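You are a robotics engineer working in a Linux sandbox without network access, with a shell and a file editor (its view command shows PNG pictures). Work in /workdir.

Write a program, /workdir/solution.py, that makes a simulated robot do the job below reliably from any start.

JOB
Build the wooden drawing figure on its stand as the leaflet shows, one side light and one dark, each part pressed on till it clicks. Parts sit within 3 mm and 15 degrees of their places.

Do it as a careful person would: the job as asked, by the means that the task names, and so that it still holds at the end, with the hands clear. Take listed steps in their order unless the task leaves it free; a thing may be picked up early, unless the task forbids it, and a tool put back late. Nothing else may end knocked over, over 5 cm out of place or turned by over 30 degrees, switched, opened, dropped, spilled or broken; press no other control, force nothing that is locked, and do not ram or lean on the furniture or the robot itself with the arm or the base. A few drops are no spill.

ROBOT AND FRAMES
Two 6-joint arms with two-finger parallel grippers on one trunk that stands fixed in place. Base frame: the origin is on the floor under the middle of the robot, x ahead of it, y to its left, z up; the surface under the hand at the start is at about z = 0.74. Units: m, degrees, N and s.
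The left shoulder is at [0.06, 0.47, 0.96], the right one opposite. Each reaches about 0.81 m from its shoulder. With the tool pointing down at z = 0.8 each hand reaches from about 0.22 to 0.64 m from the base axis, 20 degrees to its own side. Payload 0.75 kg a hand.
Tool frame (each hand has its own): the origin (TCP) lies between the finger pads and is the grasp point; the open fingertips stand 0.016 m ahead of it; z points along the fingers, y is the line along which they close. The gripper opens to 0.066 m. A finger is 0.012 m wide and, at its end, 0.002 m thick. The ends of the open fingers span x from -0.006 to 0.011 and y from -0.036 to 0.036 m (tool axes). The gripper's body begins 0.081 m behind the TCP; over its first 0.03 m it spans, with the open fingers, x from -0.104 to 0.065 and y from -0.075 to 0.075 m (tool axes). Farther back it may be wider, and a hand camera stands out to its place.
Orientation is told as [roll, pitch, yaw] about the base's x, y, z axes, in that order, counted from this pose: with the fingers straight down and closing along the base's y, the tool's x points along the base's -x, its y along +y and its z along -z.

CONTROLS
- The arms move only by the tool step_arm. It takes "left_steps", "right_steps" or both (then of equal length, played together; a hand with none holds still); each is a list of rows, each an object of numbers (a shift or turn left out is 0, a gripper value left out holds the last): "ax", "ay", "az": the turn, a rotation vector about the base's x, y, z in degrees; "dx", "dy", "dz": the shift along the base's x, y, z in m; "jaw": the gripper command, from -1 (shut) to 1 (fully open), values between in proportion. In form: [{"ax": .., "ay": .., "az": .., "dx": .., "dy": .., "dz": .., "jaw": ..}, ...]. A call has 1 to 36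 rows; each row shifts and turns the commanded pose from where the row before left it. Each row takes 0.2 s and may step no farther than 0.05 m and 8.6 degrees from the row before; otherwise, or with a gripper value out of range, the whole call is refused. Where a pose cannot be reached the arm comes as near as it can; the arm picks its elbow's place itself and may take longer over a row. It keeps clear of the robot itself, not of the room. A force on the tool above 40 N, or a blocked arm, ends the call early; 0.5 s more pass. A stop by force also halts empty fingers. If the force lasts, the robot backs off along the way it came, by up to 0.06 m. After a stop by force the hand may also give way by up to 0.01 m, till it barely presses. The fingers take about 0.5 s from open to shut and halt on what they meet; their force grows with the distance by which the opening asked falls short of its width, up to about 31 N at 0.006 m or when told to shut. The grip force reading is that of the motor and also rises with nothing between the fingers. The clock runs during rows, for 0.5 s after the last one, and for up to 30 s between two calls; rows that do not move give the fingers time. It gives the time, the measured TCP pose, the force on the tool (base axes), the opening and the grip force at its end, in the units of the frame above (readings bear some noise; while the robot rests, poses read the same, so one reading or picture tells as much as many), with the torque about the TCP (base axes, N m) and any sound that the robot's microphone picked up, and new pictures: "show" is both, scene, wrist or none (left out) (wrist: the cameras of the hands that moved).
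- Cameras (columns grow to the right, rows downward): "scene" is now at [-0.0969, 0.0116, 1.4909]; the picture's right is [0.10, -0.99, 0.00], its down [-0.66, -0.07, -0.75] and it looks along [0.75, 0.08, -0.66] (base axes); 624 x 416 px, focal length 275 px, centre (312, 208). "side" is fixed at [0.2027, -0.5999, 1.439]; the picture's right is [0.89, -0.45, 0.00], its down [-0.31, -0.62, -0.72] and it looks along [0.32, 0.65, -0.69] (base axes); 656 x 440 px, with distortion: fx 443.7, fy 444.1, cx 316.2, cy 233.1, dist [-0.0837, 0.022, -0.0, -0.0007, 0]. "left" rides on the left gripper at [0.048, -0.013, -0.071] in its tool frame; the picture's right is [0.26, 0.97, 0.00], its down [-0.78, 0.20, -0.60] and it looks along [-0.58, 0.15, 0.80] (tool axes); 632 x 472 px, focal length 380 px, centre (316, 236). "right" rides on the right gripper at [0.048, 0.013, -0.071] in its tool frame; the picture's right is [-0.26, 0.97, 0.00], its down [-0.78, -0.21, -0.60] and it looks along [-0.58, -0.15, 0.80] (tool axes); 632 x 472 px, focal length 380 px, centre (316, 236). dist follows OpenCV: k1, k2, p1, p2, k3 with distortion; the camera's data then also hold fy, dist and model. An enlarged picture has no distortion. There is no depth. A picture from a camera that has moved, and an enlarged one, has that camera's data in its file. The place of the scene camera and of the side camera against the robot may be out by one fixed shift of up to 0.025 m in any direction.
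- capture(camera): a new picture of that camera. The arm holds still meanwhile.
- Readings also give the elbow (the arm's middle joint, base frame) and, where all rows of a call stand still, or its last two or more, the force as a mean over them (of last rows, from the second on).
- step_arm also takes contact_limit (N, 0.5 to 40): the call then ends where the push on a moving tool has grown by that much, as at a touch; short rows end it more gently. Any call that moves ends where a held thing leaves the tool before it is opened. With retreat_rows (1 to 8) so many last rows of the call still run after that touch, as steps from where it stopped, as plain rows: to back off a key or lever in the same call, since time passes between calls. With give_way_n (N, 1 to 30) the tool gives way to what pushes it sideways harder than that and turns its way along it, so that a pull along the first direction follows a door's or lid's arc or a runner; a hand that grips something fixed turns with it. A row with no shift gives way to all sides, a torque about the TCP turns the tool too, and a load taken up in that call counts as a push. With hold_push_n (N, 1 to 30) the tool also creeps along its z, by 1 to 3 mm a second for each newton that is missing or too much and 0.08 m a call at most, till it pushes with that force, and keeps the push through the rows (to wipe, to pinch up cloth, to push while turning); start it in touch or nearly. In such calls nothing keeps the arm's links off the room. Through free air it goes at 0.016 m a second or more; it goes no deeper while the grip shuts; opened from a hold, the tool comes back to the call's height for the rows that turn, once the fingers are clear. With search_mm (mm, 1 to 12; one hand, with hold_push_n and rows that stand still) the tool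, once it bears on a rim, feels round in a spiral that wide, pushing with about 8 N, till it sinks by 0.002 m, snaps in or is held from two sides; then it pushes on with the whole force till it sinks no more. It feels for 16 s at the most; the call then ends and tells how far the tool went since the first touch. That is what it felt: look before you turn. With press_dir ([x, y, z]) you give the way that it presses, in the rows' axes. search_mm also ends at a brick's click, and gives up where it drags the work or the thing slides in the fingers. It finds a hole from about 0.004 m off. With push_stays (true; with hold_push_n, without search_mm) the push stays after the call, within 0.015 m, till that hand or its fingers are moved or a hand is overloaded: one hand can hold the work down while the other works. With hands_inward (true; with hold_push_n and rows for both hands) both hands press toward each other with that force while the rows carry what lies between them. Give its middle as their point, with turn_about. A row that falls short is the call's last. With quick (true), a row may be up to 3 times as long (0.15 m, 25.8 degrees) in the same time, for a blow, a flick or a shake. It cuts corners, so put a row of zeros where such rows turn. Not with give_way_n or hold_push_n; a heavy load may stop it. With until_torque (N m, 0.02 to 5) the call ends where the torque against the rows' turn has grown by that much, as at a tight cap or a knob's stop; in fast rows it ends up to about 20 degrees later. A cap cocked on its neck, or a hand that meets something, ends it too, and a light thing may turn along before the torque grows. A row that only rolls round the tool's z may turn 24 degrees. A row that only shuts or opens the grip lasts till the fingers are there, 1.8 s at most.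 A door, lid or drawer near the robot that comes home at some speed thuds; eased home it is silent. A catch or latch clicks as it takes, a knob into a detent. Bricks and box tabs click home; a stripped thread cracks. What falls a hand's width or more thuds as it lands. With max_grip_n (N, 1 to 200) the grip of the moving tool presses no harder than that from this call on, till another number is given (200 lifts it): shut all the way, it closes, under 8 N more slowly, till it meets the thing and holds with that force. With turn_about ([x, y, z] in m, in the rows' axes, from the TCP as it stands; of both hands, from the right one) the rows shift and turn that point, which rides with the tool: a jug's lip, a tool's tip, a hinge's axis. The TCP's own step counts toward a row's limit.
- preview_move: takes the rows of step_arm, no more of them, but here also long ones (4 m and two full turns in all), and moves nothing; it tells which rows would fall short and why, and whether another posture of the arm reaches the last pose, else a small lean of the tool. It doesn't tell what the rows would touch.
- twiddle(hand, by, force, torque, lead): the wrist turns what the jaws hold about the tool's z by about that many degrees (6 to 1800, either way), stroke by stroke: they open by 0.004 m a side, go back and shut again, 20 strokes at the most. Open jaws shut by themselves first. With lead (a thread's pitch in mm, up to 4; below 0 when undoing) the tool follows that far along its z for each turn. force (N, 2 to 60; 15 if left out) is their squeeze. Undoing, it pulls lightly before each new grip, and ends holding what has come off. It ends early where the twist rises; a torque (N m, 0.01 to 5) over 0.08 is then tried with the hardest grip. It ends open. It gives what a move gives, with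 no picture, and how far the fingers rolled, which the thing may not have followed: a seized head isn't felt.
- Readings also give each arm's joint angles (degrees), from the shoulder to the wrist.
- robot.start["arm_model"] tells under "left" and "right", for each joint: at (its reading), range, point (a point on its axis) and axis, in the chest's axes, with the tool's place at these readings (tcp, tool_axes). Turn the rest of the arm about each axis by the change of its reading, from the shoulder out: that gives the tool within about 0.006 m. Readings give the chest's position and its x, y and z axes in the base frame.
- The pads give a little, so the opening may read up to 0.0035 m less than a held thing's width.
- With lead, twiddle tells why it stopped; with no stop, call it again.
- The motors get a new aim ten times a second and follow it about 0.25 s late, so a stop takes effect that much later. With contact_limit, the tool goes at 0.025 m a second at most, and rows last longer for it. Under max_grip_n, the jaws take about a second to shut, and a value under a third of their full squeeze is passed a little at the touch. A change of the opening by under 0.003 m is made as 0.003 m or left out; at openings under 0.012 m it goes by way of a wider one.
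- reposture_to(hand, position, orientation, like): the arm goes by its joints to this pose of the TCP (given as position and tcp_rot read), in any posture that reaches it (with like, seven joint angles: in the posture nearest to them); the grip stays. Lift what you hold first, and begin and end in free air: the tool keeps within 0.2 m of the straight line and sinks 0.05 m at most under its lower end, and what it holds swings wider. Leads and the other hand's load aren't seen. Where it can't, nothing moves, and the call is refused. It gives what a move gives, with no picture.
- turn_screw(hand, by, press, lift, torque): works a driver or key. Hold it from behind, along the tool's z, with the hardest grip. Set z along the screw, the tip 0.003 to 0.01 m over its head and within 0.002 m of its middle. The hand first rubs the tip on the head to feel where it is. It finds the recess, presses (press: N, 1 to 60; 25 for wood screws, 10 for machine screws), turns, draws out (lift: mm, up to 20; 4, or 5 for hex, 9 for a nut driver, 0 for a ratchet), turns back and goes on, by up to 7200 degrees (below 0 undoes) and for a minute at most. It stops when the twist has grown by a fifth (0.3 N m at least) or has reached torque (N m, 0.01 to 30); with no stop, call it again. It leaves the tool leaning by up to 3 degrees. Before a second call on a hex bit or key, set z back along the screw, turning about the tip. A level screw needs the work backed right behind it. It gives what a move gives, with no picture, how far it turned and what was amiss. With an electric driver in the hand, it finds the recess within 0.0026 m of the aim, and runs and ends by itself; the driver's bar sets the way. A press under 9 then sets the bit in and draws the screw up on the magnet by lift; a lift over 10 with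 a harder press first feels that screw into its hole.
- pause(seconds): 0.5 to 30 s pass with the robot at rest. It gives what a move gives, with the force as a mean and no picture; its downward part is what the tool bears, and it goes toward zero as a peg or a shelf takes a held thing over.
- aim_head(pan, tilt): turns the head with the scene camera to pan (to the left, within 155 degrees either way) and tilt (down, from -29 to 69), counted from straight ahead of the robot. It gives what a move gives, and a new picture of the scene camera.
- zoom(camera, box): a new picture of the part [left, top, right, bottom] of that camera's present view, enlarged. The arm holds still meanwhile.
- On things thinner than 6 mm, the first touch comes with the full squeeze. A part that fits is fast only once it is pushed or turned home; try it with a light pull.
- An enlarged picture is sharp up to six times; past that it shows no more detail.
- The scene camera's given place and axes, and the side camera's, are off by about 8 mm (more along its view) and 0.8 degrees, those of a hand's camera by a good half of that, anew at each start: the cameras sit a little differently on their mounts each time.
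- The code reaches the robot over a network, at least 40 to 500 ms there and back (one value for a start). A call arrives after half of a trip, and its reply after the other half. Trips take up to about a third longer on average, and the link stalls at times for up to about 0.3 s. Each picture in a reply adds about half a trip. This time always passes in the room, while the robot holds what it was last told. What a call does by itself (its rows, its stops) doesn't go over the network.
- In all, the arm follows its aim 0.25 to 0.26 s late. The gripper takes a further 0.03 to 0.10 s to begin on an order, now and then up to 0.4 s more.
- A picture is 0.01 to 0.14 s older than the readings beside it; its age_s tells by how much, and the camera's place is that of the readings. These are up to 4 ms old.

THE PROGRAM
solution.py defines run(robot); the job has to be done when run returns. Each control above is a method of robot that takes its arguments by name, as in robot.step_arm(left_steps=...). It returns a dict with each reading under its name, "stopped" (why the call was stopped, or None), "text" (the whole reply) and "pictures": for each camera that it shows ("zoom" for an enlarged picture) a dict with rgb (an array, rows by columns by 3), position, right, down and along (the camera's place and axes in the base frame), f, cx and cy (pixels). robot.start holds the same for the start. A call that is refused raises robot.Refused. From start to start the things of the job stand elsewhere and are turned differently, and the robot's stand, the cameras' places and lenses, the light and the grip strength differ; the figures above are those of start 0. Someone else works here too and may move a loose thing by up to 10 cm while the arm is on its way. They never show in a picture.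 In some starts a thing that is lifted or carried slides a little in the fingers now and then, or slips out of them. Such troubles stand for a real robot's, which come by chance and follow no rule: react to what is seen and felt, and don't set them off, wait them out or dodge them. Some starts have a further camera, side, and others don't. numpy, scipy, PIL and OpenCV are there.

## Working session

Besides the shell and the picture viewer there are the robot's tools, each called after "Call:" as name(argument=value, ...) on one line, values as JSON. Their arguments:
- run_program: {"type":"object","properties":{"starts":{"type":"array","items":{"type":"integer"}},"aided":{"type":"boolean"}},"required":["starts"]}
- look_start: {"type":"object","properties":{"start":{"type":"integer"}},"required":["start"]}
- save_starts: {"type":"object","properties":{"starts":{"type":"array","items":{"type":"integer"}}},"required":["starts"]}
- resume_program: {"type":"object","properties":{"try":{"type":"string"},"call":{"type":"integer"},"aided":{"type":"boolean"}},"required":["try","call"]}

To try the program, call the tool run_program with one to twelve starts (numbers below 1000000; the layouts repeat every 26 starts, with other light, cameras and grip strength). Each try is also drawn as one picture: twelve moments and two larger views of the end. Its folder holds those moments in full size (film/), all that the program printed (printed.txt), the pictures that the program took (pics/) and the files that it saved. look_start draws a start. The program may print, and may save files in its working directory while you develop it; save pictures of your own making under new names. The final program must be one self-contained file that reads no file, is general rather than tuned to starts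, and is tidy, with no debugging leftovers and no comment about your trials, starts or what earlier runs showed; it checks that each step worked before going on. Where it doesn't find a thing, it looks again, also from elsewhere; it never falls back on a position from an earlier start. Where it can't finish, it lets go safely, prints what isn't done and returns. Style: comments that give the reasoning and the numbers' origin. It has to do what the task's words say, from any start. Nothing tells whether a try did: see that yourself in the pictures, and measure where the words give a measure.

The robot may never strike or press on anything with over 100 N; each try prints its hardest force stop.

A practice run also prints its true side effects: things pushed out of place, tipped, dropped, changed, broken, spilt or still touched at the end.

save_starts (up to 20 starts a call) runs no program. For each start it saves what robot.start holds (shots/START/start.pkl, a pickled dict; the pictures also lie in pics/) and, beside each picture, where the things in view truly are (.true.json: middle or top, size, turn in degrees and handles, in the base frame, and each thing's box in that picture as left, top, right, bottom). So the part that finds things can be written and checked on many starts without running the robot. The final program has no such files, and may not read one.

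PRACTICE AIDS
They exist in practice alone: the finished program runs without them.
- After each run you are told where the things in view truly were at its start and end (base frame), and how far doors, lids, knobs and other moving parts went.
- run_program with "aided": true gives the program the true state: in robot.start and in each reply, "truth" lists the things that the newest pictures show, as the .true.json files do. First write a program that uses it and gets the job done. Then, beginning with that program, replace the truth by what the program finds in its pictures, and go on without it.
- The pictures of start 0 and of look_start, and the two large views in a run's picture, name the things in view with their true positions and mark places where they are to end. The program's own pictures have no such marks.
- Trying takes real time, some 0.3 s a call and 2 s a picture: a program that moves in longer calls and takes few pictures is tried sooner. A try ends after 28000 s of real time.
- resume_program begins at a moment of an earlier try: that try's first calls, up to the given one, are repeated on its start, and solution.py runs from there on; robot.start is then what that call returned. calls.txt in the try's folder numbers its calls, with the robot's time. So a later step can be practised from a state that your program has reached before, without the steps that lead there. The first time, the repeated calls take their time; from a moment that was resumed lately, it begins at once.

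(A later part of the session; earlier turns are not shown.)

```bash
cd /workdir; cat src/a_geo.py src/b_shapes.py
```

```text
import collections
import functools
import itertools

import cv2
import numpy as np
from scipy.sparse.csgraph import dijkstra
from scipy.spatial import ConvexHull
from scipy.spatial.transform import Rotation

MM = 1e-3
DEG = np.pi / 180
UP = np.array([0.0, 0.0, 1.0])


# ---------------------------------------------------------------------------
# Poses (4 x 4 matrices)
# ---------------------------------------------------------------------------

def unit(v):
    v = np.asarray(v, float)
    return v / (np.linalg.norm(v, axis=-1, keepdims=True) + 1e-12)


def pose(rot=None, at=(0, 0, 0)):
    out = np.eye(4)
    if rot is not None:
        out[:3, :3] = rot
    out[:3, 3] = at
    return out


def shift(x=0.0, y=0.0, z=0.0):
    return pose(None, (x, y, z))


def turn(vector, about=(0, 0, 0)):
    """The turn by a rotation vector about a point."""
    rot = cv2.Rodrigues(np.array(vector, float))[0]
    return pose(rot, about - rot @ np.asarray(about, float))


def rx(angle):
    return turn((angle, 0, 0))


def ry(angle):
    return turn((0, angle, 0))


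def rz(angle):
    return turn((0, 0, angle))


def rotvec(T):
    return Rotation.from_matrix(T[:3, :3]).as_rotvec()


def inv(T):
    return pose(T[:3, :3].T, -T[:3, :3].T @ T[:3, 3])


def apply(T, points):
    return np.asarray(points, float) @ T[:3, :3].T + T[:3, 3]


def frame(z, x, at=(0, 0, 0)):
    """The pose with this z axis whose x axis is nearest to x."""
    z = unit(z)
    x = unit(np.asarray(x, float) - z * (z @ x))
    return pose(np.column_stack([x, np.cross(z, x), z]), at)


def swing(a, b):
    """The rotation vector of the shortest turn from direction a to b."""
    axis = np.cross(unit(a), unit(b))
    return unit(axis) * np.arctan2(np.linalg.norm(axis), unit(a) @ unit(b))


def angle(a, b):
    return np.linalg.norm(swing(a, b))


def gap(A, B):
    """Distance and angle between two poses."""
    return np.linalg.norm(A[:3, 3] - B[:3, 3]), np.linalg.norm(rotvec(inv(A) @ B))


def blend(A, B, share):
    """The pose that share of the straight way from A to B."""
    rot = turn(rotvec(B @ inv(A)) * share)[:3, :3] @ A[:3, :3]
    return pose(rot, A[:3, 3] + share * (B[:3, 3] - A[:3, 3]))


# ---------------------------------------------------------------------------
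# Shapes
# ---------------------------------------------------------------------------
# Sizes are in mm, measured from the outlines in close-up pictures. A part's frame has its origin
# at the mouth of its hole and z up along the figure; x runs from the light side to the dark one,
# and the toes point along -y. Turned pieces are given as (height, radius).

PROFILES = {
    "pin": [(0, 2.0), (6.6, 2.0), (8, 1.0)],
    "shin ball": [(0, 5.8), (2, 6.9), (4.5, 7.1), (6.8, 6.75), (9.5, 5.2)],
    "shin": [(9.7, 5.9), (10.6, 6.2), (29, 8.0), (41.4, 8.9), (51.4, 8.3), (56, 6.4)],
    "thigh ball": [(0, 6.6), (2.3, 8), (5.5, 8.4), (8.1, 7.9), (11.2, 6.1)],
    "thigh": [(10.9, 6.3), (11.9, 7.9), (32.2, 10.1), (46, 11.1), (57, 10.5), (62, 8.2)],
    "upper arm ball": [(0, 6.5), (2.6, 8), (5.5, 8.3), (8, 7.9), (10.7, 6.4)],
    "upper arm": [(11, 6.9), (12, 9.1), (44.5, 7.2), (48, 5.8)],
    "forearm ball": [(0, 5.4), (2, 6.5), (4.2, 6.8), (6.5, 6.4), (8.7, 5.1)],
    "forearm": [(8.8, 5.3), (9.8, 6.5), (33, 5.65), (36, 4.4)],
    "hand ball": [(0, 5.4), (2, 6.5), (4.2, 6.8), (6.5, 6.4), (9.6, 5), (12.8, 3.9)],
    "hand": [(10, 6.5), (16, 9.1), (24, 9.45), (31.9, 7.5), (36, 3.4)],
    "hips": [(0, 29.2), (3.2, 31), (11.9, 31), (24, 27), (32.3, 19.7)],
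    "chest ball": [(0, 10), (4, 12.3), (7.8, 13), (12.5, 12.3), (16, 9.7)],
    "chest": [(15, 17.3), (18.2, 21), (41, 26.7), (55, 28.6), (63, 25.8)],
    "shoulder": [(42.5, 3.6), (45, 7.7), (47.2, 9.5), (52.8, 11.2), (58, 10.4), (59.5, 8)],
    "head ball": [(0, 5.8), (2.2, 7.1), (4.9, 7.6), (7.4, 7.3), (10, 5.7)],
    "head": [(8.6, 6.1), (15.2, 10.1), (19, 12.3), (28, 14.55), (35.7, 14), (42.6, 10.3), (46, 4)],
    "stand": [(0, 55), (14.7, 55), (18, 51.7)],
    "rod": [(18, 2.5), (160, 2.5), (162, 1.6)],
}
# Depth over width of the pieces that are oval.
OVAL = {"hand": 0.51, "hips": 0.54, "chest": 0.57}
# Corners (half width, y, height) of a foot and of its print on the stand.
FOOT = [(5.1, 11.8, 0), (7.7, 6.6, 0), (8.4, -17.6, 0), (5.7, -28.4, 0), (0.6, -31.3, 0),
        (5.6, 12, 0.9), (8.4, 6.7, 1), (9.05, -18, 1), (6.2, -29, 1), (0.7, -32, 1),
        (5.6, 12, 14), (8.4, 6.7, 13.9), (9.05, -18, 11.8), (6.2, -29, 9.6), (0.7, -32, 9.1),
        (4.35, 9.7, 16), (6.7, 5.4, 16), (7.1, -17.5, 14.1), (3.75, -29.2, 11.7)]
PRINT = [(6.5, 13, 18.1), (9.5, 6.3, 18.1), (10.3, -18.2, 18.1), (7.3, -30, 18.1), (0.4, -33.5, 18.1)]
LEGS, SHOULDERS, PIN = 19.0, 37.5, 8.0
# The board that the kit lies on: its size, and its parking pins as (across, along) from its middle.
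BOARD = (250, 600, 9)
BOARD_PINS = ([(9, s * v) for s in (-1, 1) for v in (110, 185, 255)]
              + [(-70, s * v) for s in (-1, 1) for v in (185, 255)] + [(86, -135), (86, 221)])
TABLE = 0.74
FLOOR = TABLE + BOARD[2] * MM


class Piece:
    """A convex piece: its corners, its faces' planes, and what it looks like."""

    def __init__(self, corners, stuff):
        self.points, self.stuff = np.asarray(corners, float) * MM, stuff
        planes = ConvexHull(self.points, qhull_options="QJ").equations
        self.planes = planes[np.unique(planes.round(3), axis=0, return_index=True)[1]]

    def outside(self, points):
        """How far points lie outside, at least (below 0: inside)."""
        return (points @ self.planes[:, :3].T + self.planes[:, 3]).max(-1)


def turned(name, stuff, x=0.0, z=0.0):
    height, radius = np.array(PROFILES[name], float).T[..., None]
    around = np.linspace(0, 2 * np.pi, int(np.clip(radius.max() * 4, 12, 56)) // 4 * 4, endpoint=False)
    rings = [x + radius * np.cos(around), radius * OVAL.get(name, 1) * np.sin(around), z + height + 0 * around]
    return Piece(np.stack(rings, -1).reshape(-1, 3), stuff)


def mirrored(corners, stuff, x=0.0):
    return Piece(np.vstack([corners, np.multiply(corners, (-1, 1, 1))]) + (x, 0, 0), stuff)


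def box(xs, ys, zs, stuff="black"):
    return Piece(list(itertools.product(xs, ys, zs)), stuff)


def kind_of(name):
    return name.replace("light ", "").replace("dark ", "")


def height_of(name):
    """Where a part's pin begins (mm)."""
    return 16 if "foot" in name else PROFILES[kind_of(name)][-1][0]


def pieces_of(name):
    kind, wood, top = kind_of(name), "dark" if "dark" in name else "light", height_of(name)
    if kind == "stand":
        return [turned("stand", wood), turned("rod", "metal"),
                mirrored(PRINT, "cream", -LEGS), turned("pin", "metal", -LEGS, top),
                mirrored(PRINT, "dark", LEGS), turned("pin", "metal", LEGS, top)]
    out = [mirrored(FOOT, wood)] if kind == "foot" else [turned(k, wood) for k in (kind, kind + " ball") if k in PROFILES]
    if kind not in ("hand", "head"):
        out.append(turned("pin", "metal", 0, top))
    if kind == "chest":
        for x, stuff in ((-SHOULDERS, "light"), (SHOULDERS, "dark")):
            out += [turned("shoulder", stuff, x), turned("pin", "metal", x, height_of("shoulder"))]
    return out


class Thing:
    """Rigid pieces with a pose."""

    def __init__(self, name, T, pieces=None):
        self.name, self.T = name, T
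        self.pieces = pieces or SHAPES[name]
        self.points = np.vstack([piece.points for piece in self.pieces])
        solid = np.vstack([piece.points for piece in self.pieces if piece.stuff != "metal"])
        self.middle = (solid.min(0) + solid.max(0)) / 2
        self.score, self.seen, self.merit = 0.0, 0, 0.0

    @property
    def centre(self):
        return apply(self.T, self.middle)


def both(*kinds):
    return [shade + kind for kind in kinds for shade in ("light ", "dark ")]


# The leaflet's order.
ORDER = both("foot", "shin", "thigh") + ["hips", "chest", "head"] + both("upper arm", "forearm", "hand")
SHAPES = {name: pieces_of(name) for name in ["stand"] + ORDER}


def seat_of(name):
    """A part's place in the stand's frame."""
    kind = kind_of(name)
    stack = ["stand", "foot", "shin", "thigh", "hips"]
    arm = ["shoulder", "upper arm", "forearm", "hand"]
    stack += arm if kind in arm else ["chest", "head"]
    x = (SHOULDERS if kind in arm else LEGS) * (("dark" in name) - ("light" in name))
    return shift(x * MM, 0, sum(height_of(k) for k in stack[:stack.index(kind)]) * MM)


# A finger's edges, as (z, half width, distance beyond half the opening). Its middle lies at x = 2.4.
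FINGER = [(16, 4.6, 0.1), (16, 5.7, 0.9), (-14, 14.5, 2.7), (-14, 11.6, 14.7), (-60, 30, 7), (-60, 28, 36)]
PADS = 2.4
# The rest of a hand: rail, camera, housing, wrist.
HAND_BODY = [box((-40, 30), (-75, 75), (-118, -81)), box((30, 67), (-30, 30), (-110, -73)),
             box((-122, -40), (-27, 27), (-145, -88)), box((-36, 36), (-36, 36), (-235, -118))]


@functools.cache
def fingers(opening, edges=6):
    return [Piece([(PADS + s * half, side * (opening / MM / 2 + y), z) for z, half, y in FINGER[:edges] for s in (-1, 1)],
                  "black") for side in (-1, 1)]
```

```bash
cd /workdir; cat src/c_vision.py
```

```text
# ---------------------------------------------------------------------------
# Pictures and outline fitting
# ---------------------------------------------------------------------------

def ramp(value, low, high):
    return np.clip((value - low) / (high - low), 0, 1)


def woodness(rgb):
    """How much colours look like either wood.

    Both woods have red over blue by 0.45 to 0.7 (log); board, table, paper and gripper stay under
    0.3. Yellow things are told by their green, which is far over their blue.
    """
    r, g, b = np.moveaxis(np.log(rgb + 8), -1, 0)
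    return ramp(r - b, 0.22, 0.42) * ramp(r - g, 0.02, 0.12) * ramp(g - b, 0.68, 0.55)


class View:
    """A picture with its camera. T is the camera's pose (x right, y down, z along)."""

    def __init__(self, picture):
        rot = np.column_stack([picture[k] for k in ("right", "down", "along")])
        self.T = pose(Rotation.from_matrix(rot).as_matrix(), picture["position"])
        self.f = picture["f"]
        # The given centre counts from the picture's corner, array indices from the first pixel's middle.
        self.centre = np.array([picture["cx"], picture["cy"]]) - 0.5
        self.rgb = cv2.GaussianBlur(picture["rgb"].astype(np.float32), (0, 0), 0.8)
        self.size = np.array(self.rgb.shape[1::-1])
        self.wood = woodness(self.rgb).astype(np.float32)

    def project(self, points):
        """Pixels and depths of points."""
        local = apply(inv(self.T), points)
        depth = np.maximum(local[..., 2], 0.005)
        return local[..., :2] / depth[..., None] * self.f + self.centre, depth

    def ray(self, pixels):
        pixels = np.asarray(pixels, float)
        local = np.concatenate([(pixels - self.centre) / self.f, np.ones(pixels.shape[:-1] + (1,))], -1)
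        return local @ self.T[:3, :3].T

    def on_plane(self, pixels, z):
        ray = self.ray(pixels)
        return self.T[:3, 3] + ray * ((z - self.T[2, 3]) / ray[..., 2:])

    def holds(self, pixels, border=0):
        return ((pixels > border) & (pixels < self.size - 1 - border)).all(-1)


def sample(image, pixels):
    pixels = pixels.astype(np.float32)
    return cv2.remap(image, pixels[..., 0], pixels[..., 1], cv2.INTER_LINEAR, borderMode=cv2.BORDER_REPLICATE)


class Hull:
    """The outline of one piece of a thing in a view."""

    def __init__(self, view, thing, piece):
        self.thing, self.piece = thing, piece
        points = apply(thing.T, piece.points)
        pixels, depth = view.project(points)
        self.low, self.high = pixels.min(0), pixels.max(0)
        self.shows = depth.max() > 0.02 and (self.high > 0).all() and (self.low < view.size).all()
        self.ahead = depth.min() > 0.01
        self.index = cv2.convexHull(pixels.astype(np.float32), returnPoints=False)[:, 0]
        self.points, self.corners, self.depth = points[self.index], pixels[self.index], depth[self.index]
        self.edges = np.roll(self.corners, -1, 0) - self.corners
        self.normals = unit(self.edges[:, ::-1] * [1, -1])
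        self.offsets = (self.normals * self.corners).sum(1)
        self.eye = apply(inv(thing.T), view.T[:3, 3])

    def outside(self, pixels):
        """How far pixels lie outside (below 0: inside)."""
        return (pixels @ self.normals.T - self.offsets).max(1)

    def hides(self, points):
        """Whether points that show within the outline lie behind every face that looks at the camera."""
        planes = self.piece.planes
        planes = planes[planes[:, :3] @ self.eye + planes[:, 3] > 0]
        return (apply(inv(self.thing.T), points) @ planes[:, :3].T + planes[:, 3] < -0.05 * MM).all(1)

    def walk(self, spacing):
        """Points spaced evenly along the outline, with their edges' numbers and shares along these."""
        lengths = np.linalg.norm(np.roll(self.points, -1, 0) - self.points, axis=1)
        ends = np.cumsum(lengths)
        way = np.arange(spacing / 2, ends[-1], max(spacing, ends[-1] / 200))
        edge = np.searchsorted(ends, way)
        share = 1 - (ends[edge] - way) / lengths[edge]
        return self.points[edge] + share[:, None] * (np.roll(self.points, -1, 0) - self.points)[edge], edge, share


class Outline:
    """Points on the visible outlines of things in a view, one every 1.5 mm. Screens only hide."""

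    def __init__(self, view, things, screens=()):
        self.view = view
        hulls = [Hull(view, thing, piece) for thing in [*things, *screens] for piece in thing.pieces]
        hulls = [hull for hull in hulls if hull.shows]
        found = [(np.zeros((0, 3)), np.zeros((0, 2)), np.zeros(0, int))]
        for k, hull in enumerate(hulls):
            if hull.thing in things and hull.ahead:
                places, edge, _ = hull.walk(1.5 * MM)
                found.append((places, hull.normals[edge], np.full(len(edge), k)))
        places, normals, source = map(np.concatenate, zip(*found))
        stuff = np.array([hull.piece.stuff for hull in hulls] + [""])[source]
        owner = np.array([things.index(hull.thing) if hull.thing in things else -1 for hull in hulls] + [-1])[source]
        pixels, depth = view.project(places)
        keep = view.holds(pixels, 4)
        for k, hull in enumerate(hulls):
            # Edges within 0.7 mm of what may hide them can't be told from its own.
            margin = max(1.5, 0.7 * MM * view.f / hull.depth.mean()) * (2 if hull.thing in screens else 1)
            near = np.flatnonzero(keep & (source != k) & (pixels > hull.low - margin).all(1)
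                                  & (pixels < hull.high + margin).all(1))
            if not len(near):
                continue
            out = hull.outside(pixels[near])
            own = owner[near] == (things.index(hull.thing) if hull.thing in things else -1)
            seam = own & (stuff[near] == hull.piece.stuff) & (hull.outside(pixels[near] + normals[near]) < 1)
            inside = places[near].copy()
            rim = out > -1
            if rim.any():
                inward = unit(hull.corners.mean(0) - pixels[near[rim]]) * (out[rim, None] + 1.5) * 1.5
                inside[rim] = view.T[:3, 3] + view.ray(pixels[near[rim]] + inward) * depth[near[rim], None]
            keep[near[seam | ((out < np.where(own, 0, margin)) & hull.hides(inside))]] = False
        self.places, self.pixels, self.normals = places[keep], pixels[keep], normals[keep]
        self.stuff, self.owner, self.scale = stuff[keep], owner[keep], view.f / depth[keep]

    def edges(self, way):
        """How strong, and how like the expected one, an edge is at these distances (pixels) along each normal."""
        step = way[1] - way[0]
        inset, span = max(2, int(round(2 / step))), max(1, int(round(1 / step)))
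        way = way[0] + np.arange(-inset, len(way) + inset) * step
        line = self.pixels[:, None] + way[None, :, None] * self.normals[:, None]
        side = self.normals[:, None, ::-1] * [1, -1] * max(1.2, step / 2)
        rgb = sum(sample(self.view.rgb, line + k * side) for k in (-1, 0, 1)) / 3
        wood = sample(self.view.wood, line)
        at = np.arange(inset, len(way) - inset)
        inner, outer = np.log(rgb[:, at - inset] + 8), np.log(rgb[:, at + inset] + 8)
        strength = np.linalg.norm(rgb[:, at + span] - rgb[:, at - span], axis=2)
        strength /= (rgb[:, at - inset] + rgb[:, at + inset]).mean(2) / 2 + 30
        more = np.moveaxis(inner - outer, 2, 0)
        wood_in, wood_out = wood[:, at - inset], wood[:, at + inset]
        # Wood has to lie inside its edge, with something less red outside or, if it is dark, paler.
        wooden = wood_in * np.maximum(0.25, np.maximum(1 - wood_out, ramp(more[0] - more[2], 0.08, 0.25)))
        like = {"light": wooden * ramp(inner[..., 0], 3.9, 4.4),
                "dark": np.maximum(wooden * ramp(more[0], 1.0, 0.6), wood_in * ramp(-more[0], 0.2, 0.5)),
                "cream": ramp(more[2], 0.05, 0.25),
                "metal": 0.5 * (1 - 0.8 * wood_in),
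                "black": ramp(-more[1], 0.15, 0.6) * ramp(inner[..., 1], 4.6, 4.2),
                "board": ramp(more[2] - more[1], 0.03, 0.1) * (1 - wood_out)}
        likeness = sum((self.stuff == stuff)[:, None] * value for stuff, value in like.items())
        return strength, cv2.blur(likeness.astype(np.float32), (3, 1))

    def find(self, reach):
        """The nearest fitting edge within reach (m) of each point: how far out it lies (m), and how sure that is."""
        reach = np.maximum(reach * self.scale, 2.5)
        step = max(0.5, np.median(reach) / 14)
        way = np.arange(-1, 2 * int(np.median(reach) * 1.3 / step) + 2) * step
        way -= way.mean()
        strength, likeness = self.edges(way)
        rank = np.sqrt(strength) * likeness * np.exp(-0.5 * (way / reach[:, None]) ** 2)
        rows = np.arange(len(reach))
        best = rank[:, 1:-1].argmax(1) + 1
        sure = ramp(rank[rows, best], 0.04, 0.35)
        for _ in range(2):
            uphill = np.stack([strength[rows, best + k] for k in (-1, 0, 1)]).argmax(0) - 1
            best = np.clip(best + uphill, 1, len(way) - 2)
        before, peak, after = (strength[rows, best + k] for k in (-1, 0, 1))
        fine = np.clip(0.5 * (after - before) / np.maximum(2 * peak - before - after, 1e-6), -1, 1)
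        return (way[best] + fine * step) / self.scale, sure * ramp(peak, 0.03, 0.12)

    def slopes(self):
        """How far the points move along their normals for each metre that they are shifted."""
        local = apply(inv(self.view.T), self.places)
        along = -(self.normals * local[:, :2]).sum(1) / local[:, 2]
        return np.column_stack([self.normals, along]) @ self.view.T[:3, :3].T


class Slack:
    """One way in which poses may be wrong: the members move together about a hinge, by these sigmas."""

    def __init__(self, members, hinge, shifts, turns):
        self.members, self.hinge = members, hinge
        self.sigma = np.r_[np.broadcast_to(shifts, 3) * MM, np.broadcast_to(turns, 3) * DEG]
        self.used = np.zeros(6)

    def move(self, step):
        change = self.hinge @ shift(*step[:3]) @ turn(step[3:]) @ inv(self.hinge)
        for member in self.members:
            member.T = change @ member.T
        self.hinge = shift(*(self.hinge[:3, :3] @ step[:3])) @ self.hinge
        self.used += step


def fit(views, things, slacks, reaches, screens=()):
    """Takes up the slacks so that the things' outlines lie on the pictures' edges.

    Each round looks for edges within the next of the reaches (mm). Leaves in each thing the share
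    of its outline that found its edge (score), and gives the covariance of the slacks.
    """
    prior = np.diag(np.concatenate([slack.sigma for slack in slacks]) ** -2)
    known = prior
    for reach in np.multiply(reaches, MM):
        rows = []
        for view in views:
            line = Outline(view, things, screens)
            if not len(line.places):
                continue
            g = line.slopes()
            columns = []
            for slack in slacks:
                sign = np.array([thing in slack.members for thing in things])[line.owner] * 1.0 - (view in slack.members)
                lever = np.cross(line.places - slack.hinge[:3, 3], g)
                columns += [sign[:, None] * (part @ slack.hinge[:3, :3]) for part in (g, lever)]
            rows.append((np.hstack(columns), *line.find(reach), line.scale, line.owner))
        if not rows:
            break
        J, miss, sure, scale, owner = map(np.concatenate, zip(*rows))
        # Edges are good to 0.4 pixels and shapes to 0.15 mm, but their errors hold over three points or so.
        noise = np.hypot(0.4 / scale, 0.15 * MM)
        spread = np.maximum(reach / 3, 1.5 * noise)
        used = np.concatenate([slack.used for slack in slacks])
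        step = np.zeros(len(used))
        for _ in range(4):
            weight = sure / (1 + ((miss - J @ step) / spread) ** 2) ** 2 / (3 * np.maximum(noise, reach / 6) ** 2)
            known = J.T @ (J * weight[:, None]) + prior
            step = np.linalg.solve(known, J.T @ (weight * miss) - prior @ used)
        for slack, share in zip(slacks, step.reshape(-1, 6)):
            slack.move(share)
        agree = np.minimum(2 * sure, 1) * np.exp(-0.5 * ((miss - J @ step) / (2 * noise)) ** 2)
        for k, thing in enumerate(things):
            mine = owner == k
            thing.score, thing.seen = agree[mine].sum() / (mine.sum() + 3), mine.sum()
    return np.linalg.inv(known)


def search(view, things, screens, reach):
    """The shift across the view, up to reach (m), that lays the things' outlines best on wooden edges."""
    line = Outline(view, things, screens)
    wooden = np.flatnonzero((line.stuff == "light") | (line.stuff == "dark"))
    if len(wooden) < 15:
        return np.zeros(3)
    wooden = wooden[::len(wooden) // 400 + 1]
    # Work at about a pixel a millimetre.
    shrink = min(1.0, 1000 / np.median(line.scale[wooden]))
    scale = shrink * np.median(line.scale[wooden])
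    rgb, wood = (cv2.resize(image, None, fx=shrink, fy=shrink, interpolation=cv2.INTER_AREA) for image in (view.rgb, view.wood))
    level = rgb.mean(2) + 30
    across, down = (cv2.Sobel(rgb, -1, k, 1 - k) / 4 for k in (1, 0))
    r = int(reach * scale) + 1
    total = np.zeros((2 * r + 1, 2 * r + 1), np.float32)
    bins = np.round(np.arctan2(*line.normals[wooden].T[::-1]) / (np.pi / 6)).astype(int) % 12
    for k in set(bins):
        c, s = np.cos(k * np.pi / 6), np.sin(k * np.pi / 6)
        inner, outer = (cut(wood, (round(side * 2 * c), round(side * 2 * s)), wood.shape[::-1]) for side in (-1, 1))
        edge = np.minimum(np.linalg.norm(c * across + s * down, axis=2) / level, 0.25) * inner * (1 - 0.65 * outer)
        edge = np.pad(cv2.GaussianBlur(edge, (0, 0), 1.3), r + 1)
        for u, v in np.round((line.pixels[wooden[bins == k]] + 0.5) * shrink + 0.5).astype(int):
            total += edge[v:v + 2 * r + 1, u:u + 2 * r + 1]
    way = np.arange(-r, r + 1) / r
    v, u = np.unravel_index((total * np.exp(-0.3 * (way[:, None] ** 2 + way ** 2))).argmax(), total.shape)
    return view.T[:3, :2] @ (u - r, v - r) / scale


def cut(image, corner, size):
    """A window (column, row; width, height) of a map, with zeros beyond its border."""
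    return cv2.warpAffine(image, np.float32([[1, 0, -corner[0]], [0, 1, -corner[1]]]), (int(size[0]), int(size[1])),
                          flags=cv2.INTER_NEAREST)
```

```bash
cd /workdir; cat src/d_arm.py
```

```text
# ---------------------------------------------------------------------------
# The arms
# ---------------------------------------------------------------------------

# Link lengths, from robot.start["arm_model"]: elbow offset, upper arm, forearm, wrist to TCP.
ELBOW, UPPER, FORE, HAND = 0.0595, 0.3, 0.3, 0.1998
# Joint ranges less a margin. The wrist always bends the same way and the elbow never straightens,
# so that no path crosses a singular posture.
RANGES = np.radians([[-168, 168], [-95, 66], [27, 173], [-166, 166], [12, 121], [-166, 166]])
# The joints' stiffness (N m a radian), from how far they yield to a known load.
STIFFNESS = np.array([230, 185, 230, 60, 75, 40])
STROKE = 0.066


def axis_turns(axis, angles):
    """Rotation matrices about the y (1) or z (2) axis."""
    i, j = (axis + 1) % 3, (axis + 2) % 3
    out = np.zeros(np.shape(angles) + (3, 3))
    out[..., axis, axis] = 1
    out[..., i, i] = out[..., j, j] = np.cos(angles)
    out[..., j, i] = np.sin(angles)
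    out[..., i, j] = -np.sin(angles)
    return out


class Arm:
    """One arm. Its commanded pose is tracked as joint angles (aim), beside the read ones (q)."""

    def __init__(self, robot, name):
        self.robot, self.name = robot, name
        self.side = 1 if name == "left" else -1
        self.shoulder = np.add(robot.start["chest position"], robot.start["arm_model"][name]["point"][1])
        self.note(robot.start)
        self.aim = self.q
        self.trim = np.zeros((6, 3))
        # The camera's pose on the tool as it is given, and as it is measured.
        self.mount = self.camera = inv(self.T) @ View(robot.start["pictures"][name]).T
        # What the pictures add to the read pose: a shift (base axes) and a turn (tool axes).
        self.off, self.askew = np.zeros(3), np.eye(4)
        self.load, self.grip, self.weight = None, None, 0.0

    def note(self, reply):
        """Takes over this arm's readings."""
        key = self.name + "_"
        rot = Rotation.from_euler("xyz", reply[key + "tcp_rot"], degrees=True).as_matrix() * [-1, 1, -1]
        self.note_pose(pose(rot, reply[key + "position"]))
        self.opening = reply[key + "finger_gap"]
        self.force = np.array(reply.get(key + "mean force", reply[key + "force"]))
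        return reply

    def note_pose(self, T):
        self.T, self.q = T, self.joints(T, anyhow=True)

    def where(self):
        """Where the tool is believed to be."""
        return shift(*self.off) @ self.T @ self.askew

    def reading(self, T):
        """What the tool's pose reads when it is at T."""
        return shift(*-self.off) @ T @ inv(self.askew)

    def seen_at(self, T):
        self.off = T[:3, 3] - self.T[:3, 3]
        self.askew = pose(self.T[:3, :3].T @ T[:3, :3])

    def links(self, q):
        """The elbows, wrists and tool poses at these joint angles."""
        q = np.moveaxis(np.asarray(q), -1, 0)
        rot = axis_turns(2, -self.side * q[0]) @ axis_turns(1, q[1])
        elbow = self.shoulder + rot @ [ELBOW, 0, UPPER]
        rot = rot @ axis_turns(1, q[2])
        wrist = elbow + rot[..., 2] * FORE
        rot = rot @ axis_turns(2, -self.side * q[3]) @ axis_turns(1, q[4]) @ axis_turns(2, -self.side * q[5])
        T = np.zeros(q.shape[1:] + (4, 4))
        T[..., :3, :3], T[..., :3, 3], T[..., 3, 3] = rot, wrist + rot[..., 2] * HAND, 1
        return elbow, wrist, T

    def tool(self, q):
        return self.links(q)[2]

    def joints(self, T, anyhow=False):
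        """The joint angles for tool poses; NaN where they are out of range."""
        x, y, z = np.moveaxis(T[..., :3, 3] - HAND * T[..., :3, 2] - self.shoulder, -1, 0)
        upper, kink = np.hypot(ELBOW, UPPER), np.arctan2(ELBOW, UPPER)
        bend = np.arccos(np.clip((x * x + y * y + z * z - upper ** 2 - FORE ** 2) / (2 * upper * FORE), -1, 1))
        heading = np.arctan2(y, x)
        lift = np.arctan2(np.hypot(x, y), z) - np.arctan2(FORE * np.sin(bend), upper + FORE * np.cos(bend)) - kink
        rest = axis_turns(1, -lift - bend - kink) @ axis_turns(2, -heading) @ T[..., :3, :3]
        q = np.stack([-self.side * heading, lift, bend + kink,
                      -self.side * np.arctan2(rest[..., 1, 2], rest[..., 0, 2]),
                      np.arccos(np.clip(rest[..., 2, 2], -1, 1)),
                      -self.side * np.arctan2(rest[..., 2, 1], -rest[..., 2, 0])], -1)
        inside = ((q >= RANGES[:, 0]) & (q <= RANGES[:, 1])).all(-1, keepdims=True)
        return q if anyhow else np.where(inside, q, np.nan)

    def jacobian(self, q):
        """The tool's shift and turn for each radian of each joint."""
        T = self.tool(q)
        near = self.tool(q + np.eye(6) * 1e-5)
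        return np.array([np.r_[N[:3, 3] - T[:3, 3], rotvec(N @ inv(T))] for N in near]).T / 1e-5

    def lag(self, q, way, push=0.0):
        """How far the command has to lead each joint that comes to rest at q, going this way (-1, 0, 1).

        Gravity sags shoulder and elbow, and friction grows with the same load (both measured by
        stepping the joints to and fro). To push down with some newtons, the command leads further.
        """
        elbow, wrist, T = self.links(q)
        out = unit((wrist - self.shoulder) * [1, 1, 0])
        reach = (0.7 * wrist + 0.3 * T[:3, 3] - self.shoulder) @ out
        fore = (0.7 * wrist + 0.3 * T[:3, 3] - elbow) @ out
        sag = np.array([0, -2.35 * reach, -1.9 * fore, 0, 0, 0])
        play = np.array([0.25, 0.1 + 1.35 * reach, 0.2 + 1.1 * fore, 0.17, 0.13, 0.23])
        force = self.weight - push
        return (sag + way * play) * DEG + (self.jacobian(q)[2] * force / STIFFNESS if force else 0)

    def rows(self, path, pace):
        """Rows that take the command along straight lines in joint space."""
        out = []
        for q0, q1 in zip([self.aim] + path, path):
            probe = self.tool(np.linspace(q0, q1, 9))
            far, turned = 8 * np.max([gap(A, B) for A, B in zip(probe, probe[1:])], axis=0)
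            count = int(max(far / 0.04, max(turned, np.abs(q1 - q0).max()) / (7 * DEG)) / pace) + 1
            poses = self.tool(np.linspace(q0, q1, count + 1))
            for A, B in zip(poses, poses[1:]):
                step = np.r_[B[:3, 3] - A[:3, 3], rotvec(B @ inv(A)) / DEG]
                out.append(dict(zip(("dx", "dy", "dz", "ax", "ay", "az"), step.tolist())))
        return out

    def step(self, rows, **options):
        return self.note(self.robot.step_arm(**{self.name + "_steps": rows}, **options))

    def drive(self, path, pace=1.0, **options):
        """Takes the command through these joint angles. Gives the last reply."""
        rows = self.rows(list(path), pace)
        self.aim = path[-1]
        while True:
            reply = self.step(rows[:36], **options)
            rows = rows[36:]
            if reply["stopped"]:
                self.aim = self.q + self.lag(self.q, 0)
            if reply["stopped"] or not rows:
                return reply

    def anchor(self, q):
        """Sets the command to q outright. Needed after calls that move it by themselves; in free air only."""
        T = self.tool(q)
        rot = Rotation.from_matrix(T[:3, :3] * [-1, 1, -1]).as_euler("xyz", degrees=True)
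        self.note(self.robot.reposture_to(hand=self.name, position=T[:3, 3].tolist(), orientation=rot.tolist(),
                                          like=np.insert(q / DEG, 2, 0).tolist()))
        self.aim = q

    def glide(self, poses, pace=0.4, **options):
        """Goes through read poses that lie close together.

        A joint that turns back first has to take up its friction. That is done on the spot, or else
        the joints would set off one after the other and swing the tool some millimetres aside.
        """
        path, q = [], self.q
        for T in poses:
            goal = self.joints(T, anyhow=True)
            way = (np.sign(goal - q) * (np.abs(goal - q) > 0.04 * DEG)).astype(int)
            lead = self.lag(goal, way) + self.trim[range(6), way] * np.abs(way)
            path += [q + lead, np.where(way, goal, q) + lead]
            q = goal
        reply = self.drive(path, pace, **options)
        self.last = way, goal
        return reply

    def settle(self, T, within=1.0 * MM, tries=4, pace=0.4):
        """Brings the read pose to T, learning what is left of each joint's lag. Tells whether it got there."""
        def there():
            far, turned = gap(self.T, T)
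            return far < within and turned < within * 15

        for _ in range(tries):
            if there() or self.glide([T], pace)["stopped"]:
                break
            way, goal = self.last
            self.trim[range(6), way] += 0.5 * np.clip(goal - self.q, -0.3 * DEG, 0.3 * DEG)
            self.trim = np.clip(self.trim, -0.4 * DEG, 0.4 * DEG)
        return there()

    def jaws(self, opening, **options):
        return self.step([{"jaw": float(np.clip(2 * opening / STROKE - 1, -1, 1))}], **options)
```

```bash
cd /workdir; cat src/e_survey.py
```

```text
# ---------------------------------------------------------------------------
# Finding things on the table
# ---------------------------------------------------------------------------

# The part of the table that is searched (x and y ranges): all that the arms can reach.
AREA = np.array([[0.20, 0.80], [-0.56, 0.56]])
# How far a part's axis tilts from the upright when it lies; this follows from its taper.
LYING = {"shin": 87, "thigh": 86, "upper arm": 93, "forearm": 92, "hand": 94, "hips": 103, "chest": 76, "head": 78}
ROUND = ("shin", "thigh", "upper arm", "forearm", "head")


def rests(name):
    """The ways in which a part can rest, as poses with its middle over the origin. Upright is the last."""
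    kind = kind_of(name)
    ways = [rx(LYING[kind] * DEG)] if kind in LYING else [ry(np.pi / 2), ry(-np.pi / 2)] if kind == "foot" else []
    if kind == "chest":
        ways.append(ways[0] @ rz(np.pi))
    thing = Thing(name, None)
    ways = [way @ shift(*-thing.middle) for way in ways + [np.eye(4)]]
    return [shift(0, 0, -apply(way, thing.points)[:, 2].min()) @ way for way in ways]


RESTS = {name: rests(name) for name in SHAPES}


def floor_under(board, point):
    inside = (np.abs(apply(inv(board.T), point)[:2]) < np.multiply(BOARD[:2], MM / 2)).all()
    return FLOOR if inside else TABLE


def lying_slack(thing, shifts=4.0, turns=10.0):
    """A loose thing may be off in the table's plane; it may also lean on a pin or the board's edge."""
    return Slack([thing], shift(*thing.centre), (shifts, shifts, min(shifts, 4.0)), (min(turns, 8), min(turns, 8), turns))


class TopView:
    """Pictures from one standpoint, laid onto the table's plane at 1 mm a pixel (rows: x, columns: y)."""

    def __init__(self, views, screens=()):
        self.views, self.screens, self.eye = views, screens, views[0].T[:3, 3]
        xs, ys = (np.arange(low, high, MM) for low, high in AREA)
        self.grid = np.stack([*np.meshgrid(xs, ys, indexing="ij"), np.full((len(xs), len(ys)), FLOOR)], -1)
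        self.rgb = np.zeros(self.grid.shape, np.float32)
        self.wood = np.zeros(self.grid.shape[:2], np.float32)
        self.seen = np.zeros(self.grid.shape[:2], bool)
        for view in views:
            pixels, depth = view.project(self.grid)
            shown = view.holds(pixels, 1) & (depth > 0.02)
            if not shown.any():
                continue
            rgb, wood = sample(view.rgb, pixels)[shown], sample(view.wood, pixels)[shown]
            # Brightness counts against table and board, which are the cool-coloured things.
            cool = rgb[:, 1] > rgb[:, 0]
            self.rgb[shown] = rgb / np.median(rgb[cool if cool.sum() > 500 else slice(None), 1])
            self.wood[shown] = wood
            self.seen |= shown
        for screen in screens:
            self.seen &= self.cover(screen) == 0
        self.wood *= self.seen
        pale = ramp(self.rgb[..., 0], 0.9, 1.15)
        self.light, self.dark = self.wood * (0.5 + 0.5 * pale), self.wood * (1 - 0.9 * pale)

    def cells(self, points):
        """Where points show in the top view (column, row)."""
        drop = np.maximum(self.eye[2] - points[..., 2:], 0.01)
        flat = self.eye[:2] + (points[..., :2] - self.eye[:2]) * (self.eye[2] - FLOOR) / drop
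        return np.clip((flat - AREA[:, 0]) / MM, -5000, 5000)[..., ::-1].astype(np.float32)

    def cover(self, thing, stuffs=("light", "dark", "black")):
        """The mask of what a thing covers."""
        return painted([self.cells(apply(thing.T, piece.points)) for piece in thing.pieces if piece.stuff in stuffs],
                       self.wood.shape)

    def shade(self, name):
        """The map of a part's wood. The other wood counts a little: light parts have shaded rims."""
        return self.wood if name in ("stand", "chest") else self.dark if "dark" in name else self.light

    def likeness(self, thing):
        """How much more of its wood lies within a thing's outline than in a ring around it."""
        clouds = [self.cells(apply(thing.T, piece.points)) for piece in thing.pieces if piece.stuff != "metal"]
        corner, size = window(np.vstack(clouds), 6)
        weights = stamp(painted([cloud - corner for cloud in clouds], size[::-1]), 9)
        return (cut(self.shade(thing.name), corner, size) * weights).sum()

    def find_board(self):
        r, g, b = np.moveaxis(np.log(self.rgb + 0.05), -1, 0)
        blue = cv2.morphologyEx(((b > g - 0.01) & (b > r + 0.02) & self.seen).astype(np.uint8), cv2.MORPH_OPEN, np.ones((9, 9)))
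        blue = cv2.resize(blue.astype(np.float32), None, fx=0.25, fy=0.25, interpolation=cv2.INTER_AREA) - 0.4
        found = []
        for yaw in np.arange(-30, 31, 2) * DEG:
            corners = apply(rz(yaw), np.multiply([(-1, -1, 0), (-1, 1, 0), (1, 1, 0), (1, -1, 0)], BOARD) / 8)[:, 1::-1]
            mask = np.zeros((201, 201), np.float32)
            cv2.fillConvexPoly(mask, np.round(corners + 100).astype(np.int32), 1)
            _, best, _, (column, row) = cv2.minMaxLoc(cv2.matchTemplate(np.pad(blue, 100), mask, cv2.TM_CCORR))
            found.append((best / mask.sum(), yaw, self.grid[4 * row + 2, 4 * column + 2]))
        best, yaw, middle = max(found, key=lambda entry: entry[0])
        across, along, thick = np.divide(BOARD, (2, 2, 1))
        board = Thing("board", shift(*middle) @ rz(yaw), [box((-across, across), (-along, along), (-thick, 0), "board")])
        return board if best > 0.2 else None

    def clutter(self, board, things):
        """Points on what is neither table, board nor part. White beyond the board is the standing leaflet."""
        r, g, b = np.moveaxis(np.log(self.rgb + 0.05), -1, 0)
        other = self.seen & ((g < r + 0.03) | (g > 0.4))
        local = apply(inv(board.T), self.grid)
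        other &= (np.abs(local[..., :2]) > np.multiply(BOARD[:2], MM / 2) + 0.01).any(-1)
        for thing in things:
            other &= cv2.dilate(self.cover(thing), np.ones((13, 13))) == 0
        white = other & (g > 0.3) & (np.abs(r - b) < 0.3) & (local[..., 0] > 0.15) & (np.abs(local[..., 1]) < 0.42)
        points = []
        for mask, grow, heights in ((other, 35, (0.015, 0.035)), (white, 11, np.arange(0, 0.28, 0.015))):
            mask = cv2.morphologyEx(cv2.morphologyEx(mask.astype(np.uint8), cv2.MORPH_CLOSE, np.ones((5, 5))),
                                    cv2.MORPH_OPEN, np.ones((grow, grow)))[::12, ::12]
            if grow == 11:
                mask = mask & (np.cumsum(mask, 0) == 1)
            # The leaflet leans back by about a quarter of its height.
            points += [self.grid[::12, ::12][mask > 0] + (0.25 * height * (grow == 11), 0, height) for height in heights]
        return np.vstack(points)

    def guesses(self, name, board, blob):
        """The best poses of a part within a blob (left, top, width, height, area), by masks at 2 mm a pixel."""
        middle = self.grid[blob[1] + blob[3] // 2, blob[0] + blob[2] // 2].copy()
        middle[2] = floor_under(board, middle)
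        solid = [piece.points for piece in SHAPES[name] if piece.stuff in ("light", "dark")]
        found = []
        for way in RESTS[name]:
            alike = way[2, 2] > 0.9 and kind_of(name) in ROUND + ("stand",)
            yaws = np.arange(0, 360, 360 if alike else 12) * DEG
            clouds = [self.cells(apply(way, points) @ axis_turns(2, -yaws) + middle) / 2 for points in solid]
            corner, size = window(np.concatenate(clouds, 1).reshape(-1, 2), 3)
            room = np.maximum(blob[2:4] // 2 - size // 3, 8) + size
            start = (blob[:2] + blob[2:4] // 2) // 2 - room // 2
            shade = cv2.resize(cut(self.shade(name), 2 * start, 2 * room), tuple(room), interpolation=cv2.INTER_AREA)
            tried = []
            for k, yaw in enumerate(yaws):
                mask = painted([cloud[k] - corner for cloud in clouds], size[::-1])
                if 4 * mask.sum() > 2.2 * blob[4]:
                    continue
                _, best, _, at = cv2.minMaxLoc(cv2.matchTemplate(shade, stamp(mask, 5), cv2.TM_CCORR))
                tried.append((best, yaw, middle + np.r_[(start + at - corner)[::-1] * 2 * MM, 0]))
            # A part looks much alike from several sides: keep the best pose of each quarter turn.
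            while tried:
                best, yaw, at = max(tried, key=lambda entry: entry[0])
                found.append((best, name, at, shift(*at) @ rz(yaw) @ way))
                tried = [entry for entry in tried if np.cos(entry[1] - yaw) < 0.3]
        return [entry for entry in found if entry[0] > 0.3]

    def turn_stand(self, stand):
        """Turns the stand so that its prints lie on the palest and the darkest patch."""
        spots = np.array([(x, y, 18) for x in (-LEGS, LEGS) for y in range(-28, 10, 4)]) * MM

        def contrast(T):
            cream, dark = sample(self.rgb, self.cells(apply(T, spots))[None]).reshape(2, -1, 3)
            return cream[:, 2].mean() - dark[:, 0].mean()
        stand.T = max((stand.T @ rz(yaw * DEG) for yaw in range(0, 360, 5)), key=contrast)

    def judge(self, thing, known, reaches):
        """Fits a guess and gives its merit: up to 1 for its edges, up to 1 for its mask, less for leaning."""
        views = [view for view in self.views if view.holds(view.project(thing.centre)[0], -60)]
        near = [other for other in known if np.linalg.norm(other.centre - thing.centre) < 0.12]
        fit(views, [thing], [lying_slack(thing)], reaches, [*near, *self.screens])
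        lean = min(angle(thing.T[2, :3], way[2, :3]) for way in RESTS[thing.name])
        thing.merit = thing.score + self.likeness(thing) - 0.25 * lean
        return thing.merit

    def find(self, names, board, known=(), near=None):
        """Finds these things among the wooden blobs (near a point, if given), apart from the things known."""
        taken = np.zeros(self.wood.shape, np.uint8)
        for thing in known:
            taken |= self.cover(thing)
        free = ((self.wood > 0.5) & (cv2.dilate(taken, np.ones((3, 3))) == 0)).astype(np.uint8)
        _, labels, blobs, _ = cv2.connectedComponentsWithStats(cv2.morphologyEx(free, cv2.MORPH_OPEN, np.ones((5, 5))))
        guesses = []
        for label, blob in enumerate(blobs):
            if label == 0 or blob[4] < 110 or blob[2:4].max() > 330:
                continue
            mine = labels == label
            if near is not None and np.linalg.norm(self.grid[mine] - near, axis=1).min() > 0.03:
                continue
            pale = (self.light[mine] > self.dark[mine]).sum()
            for name in names:
                if (blob[4] - pale if "dark" in name else pale) > 80:
                    guesses += self.guesses(name, board, blob)
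        # Only guesses that come near the best one for their spot are worth fitting, and few of them finely.
        rough = []
        merits, spots = np.array([g[0] for g in guesses]), np.array([g[2] for g in guesses])
        for best, name, at, T in guesses:
            if best > 0.78 * merits[np.linalg.norm(spots - at, axis=1) < 0.012].max():
                thing = Thing(name, T)
                if name == "stand":
                    self.turn_stand(thing)
                if self.judge(thing, known, (3.5, 2)) > 0.6:
                    rough.append(thing)
        merits, spots = np.array([t.merit for t in rough]), np.array([t.centre for t in rough])
        fine = [thing for thing, at in zip(rough, spots)
                if thing.merit > merits[np.linalg.norm(spots - at, axis=1) < 0.012].max() - 0.35
                and self.judge(thing, known, (2, 1.5, 1)) > 1.0]
        chosen = {}
        for thing in sorted(fine, key=lambda thing: -thing.merit):
            mask = self.cover(thing)
            if thing.name not in chosen and (mask & taken).sum() < 0.3 * mask.sum():
                chosen[thing.name] = thing
                taken |= mask
        return chosen


def painted(clouds, shape):
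    """The mask of the convex hulls of these clouds of pixels."""
    mask = np.zeros(shape, np.uint8)
    for cloud in clouds:
        cv2.fillConvexPoly(mask, np.round(cv2.convexHull(cloud.astype(np.float32)) * 8).astype(np.int32), 1, shift=3)
    return mask


def window(cloud, margin):
    corner = np.floor(cloud.min(0)).astype(int) - margin
    return corner, np.ceil(cloud.max(0)).astype(int) + margin + 1 - corner


def stamp(mask, width):
    """Weights that give the mean within a mask less the mean in a ring around it."""
    ring = cv2.dilate(mask, np.ones((width, width))) - mask
    return mask * np.float32(1 / max(mask.sum(), 1)) - ring * np.float32(1 / max(ring.sum(), 1))


def level(views, board):
    """Corrects the scene camera's height and tilt by the board's known size."""
    # The camera may be off by a fixed 25 mm and a further 8 mm and 0.8 degrees.
    slacks = [Slack(views, shift(*views[0].T[:3, 3]), (0.01, 0.01, 16), (0.8, 0.8, 0.001)),
              Slack([board], board.T, (30, 30, 0.01), (0.001, 0.001, 5))]
    fit(views, [board], slacks, (20, 15, 10, 6, 4, 3, 2))
```

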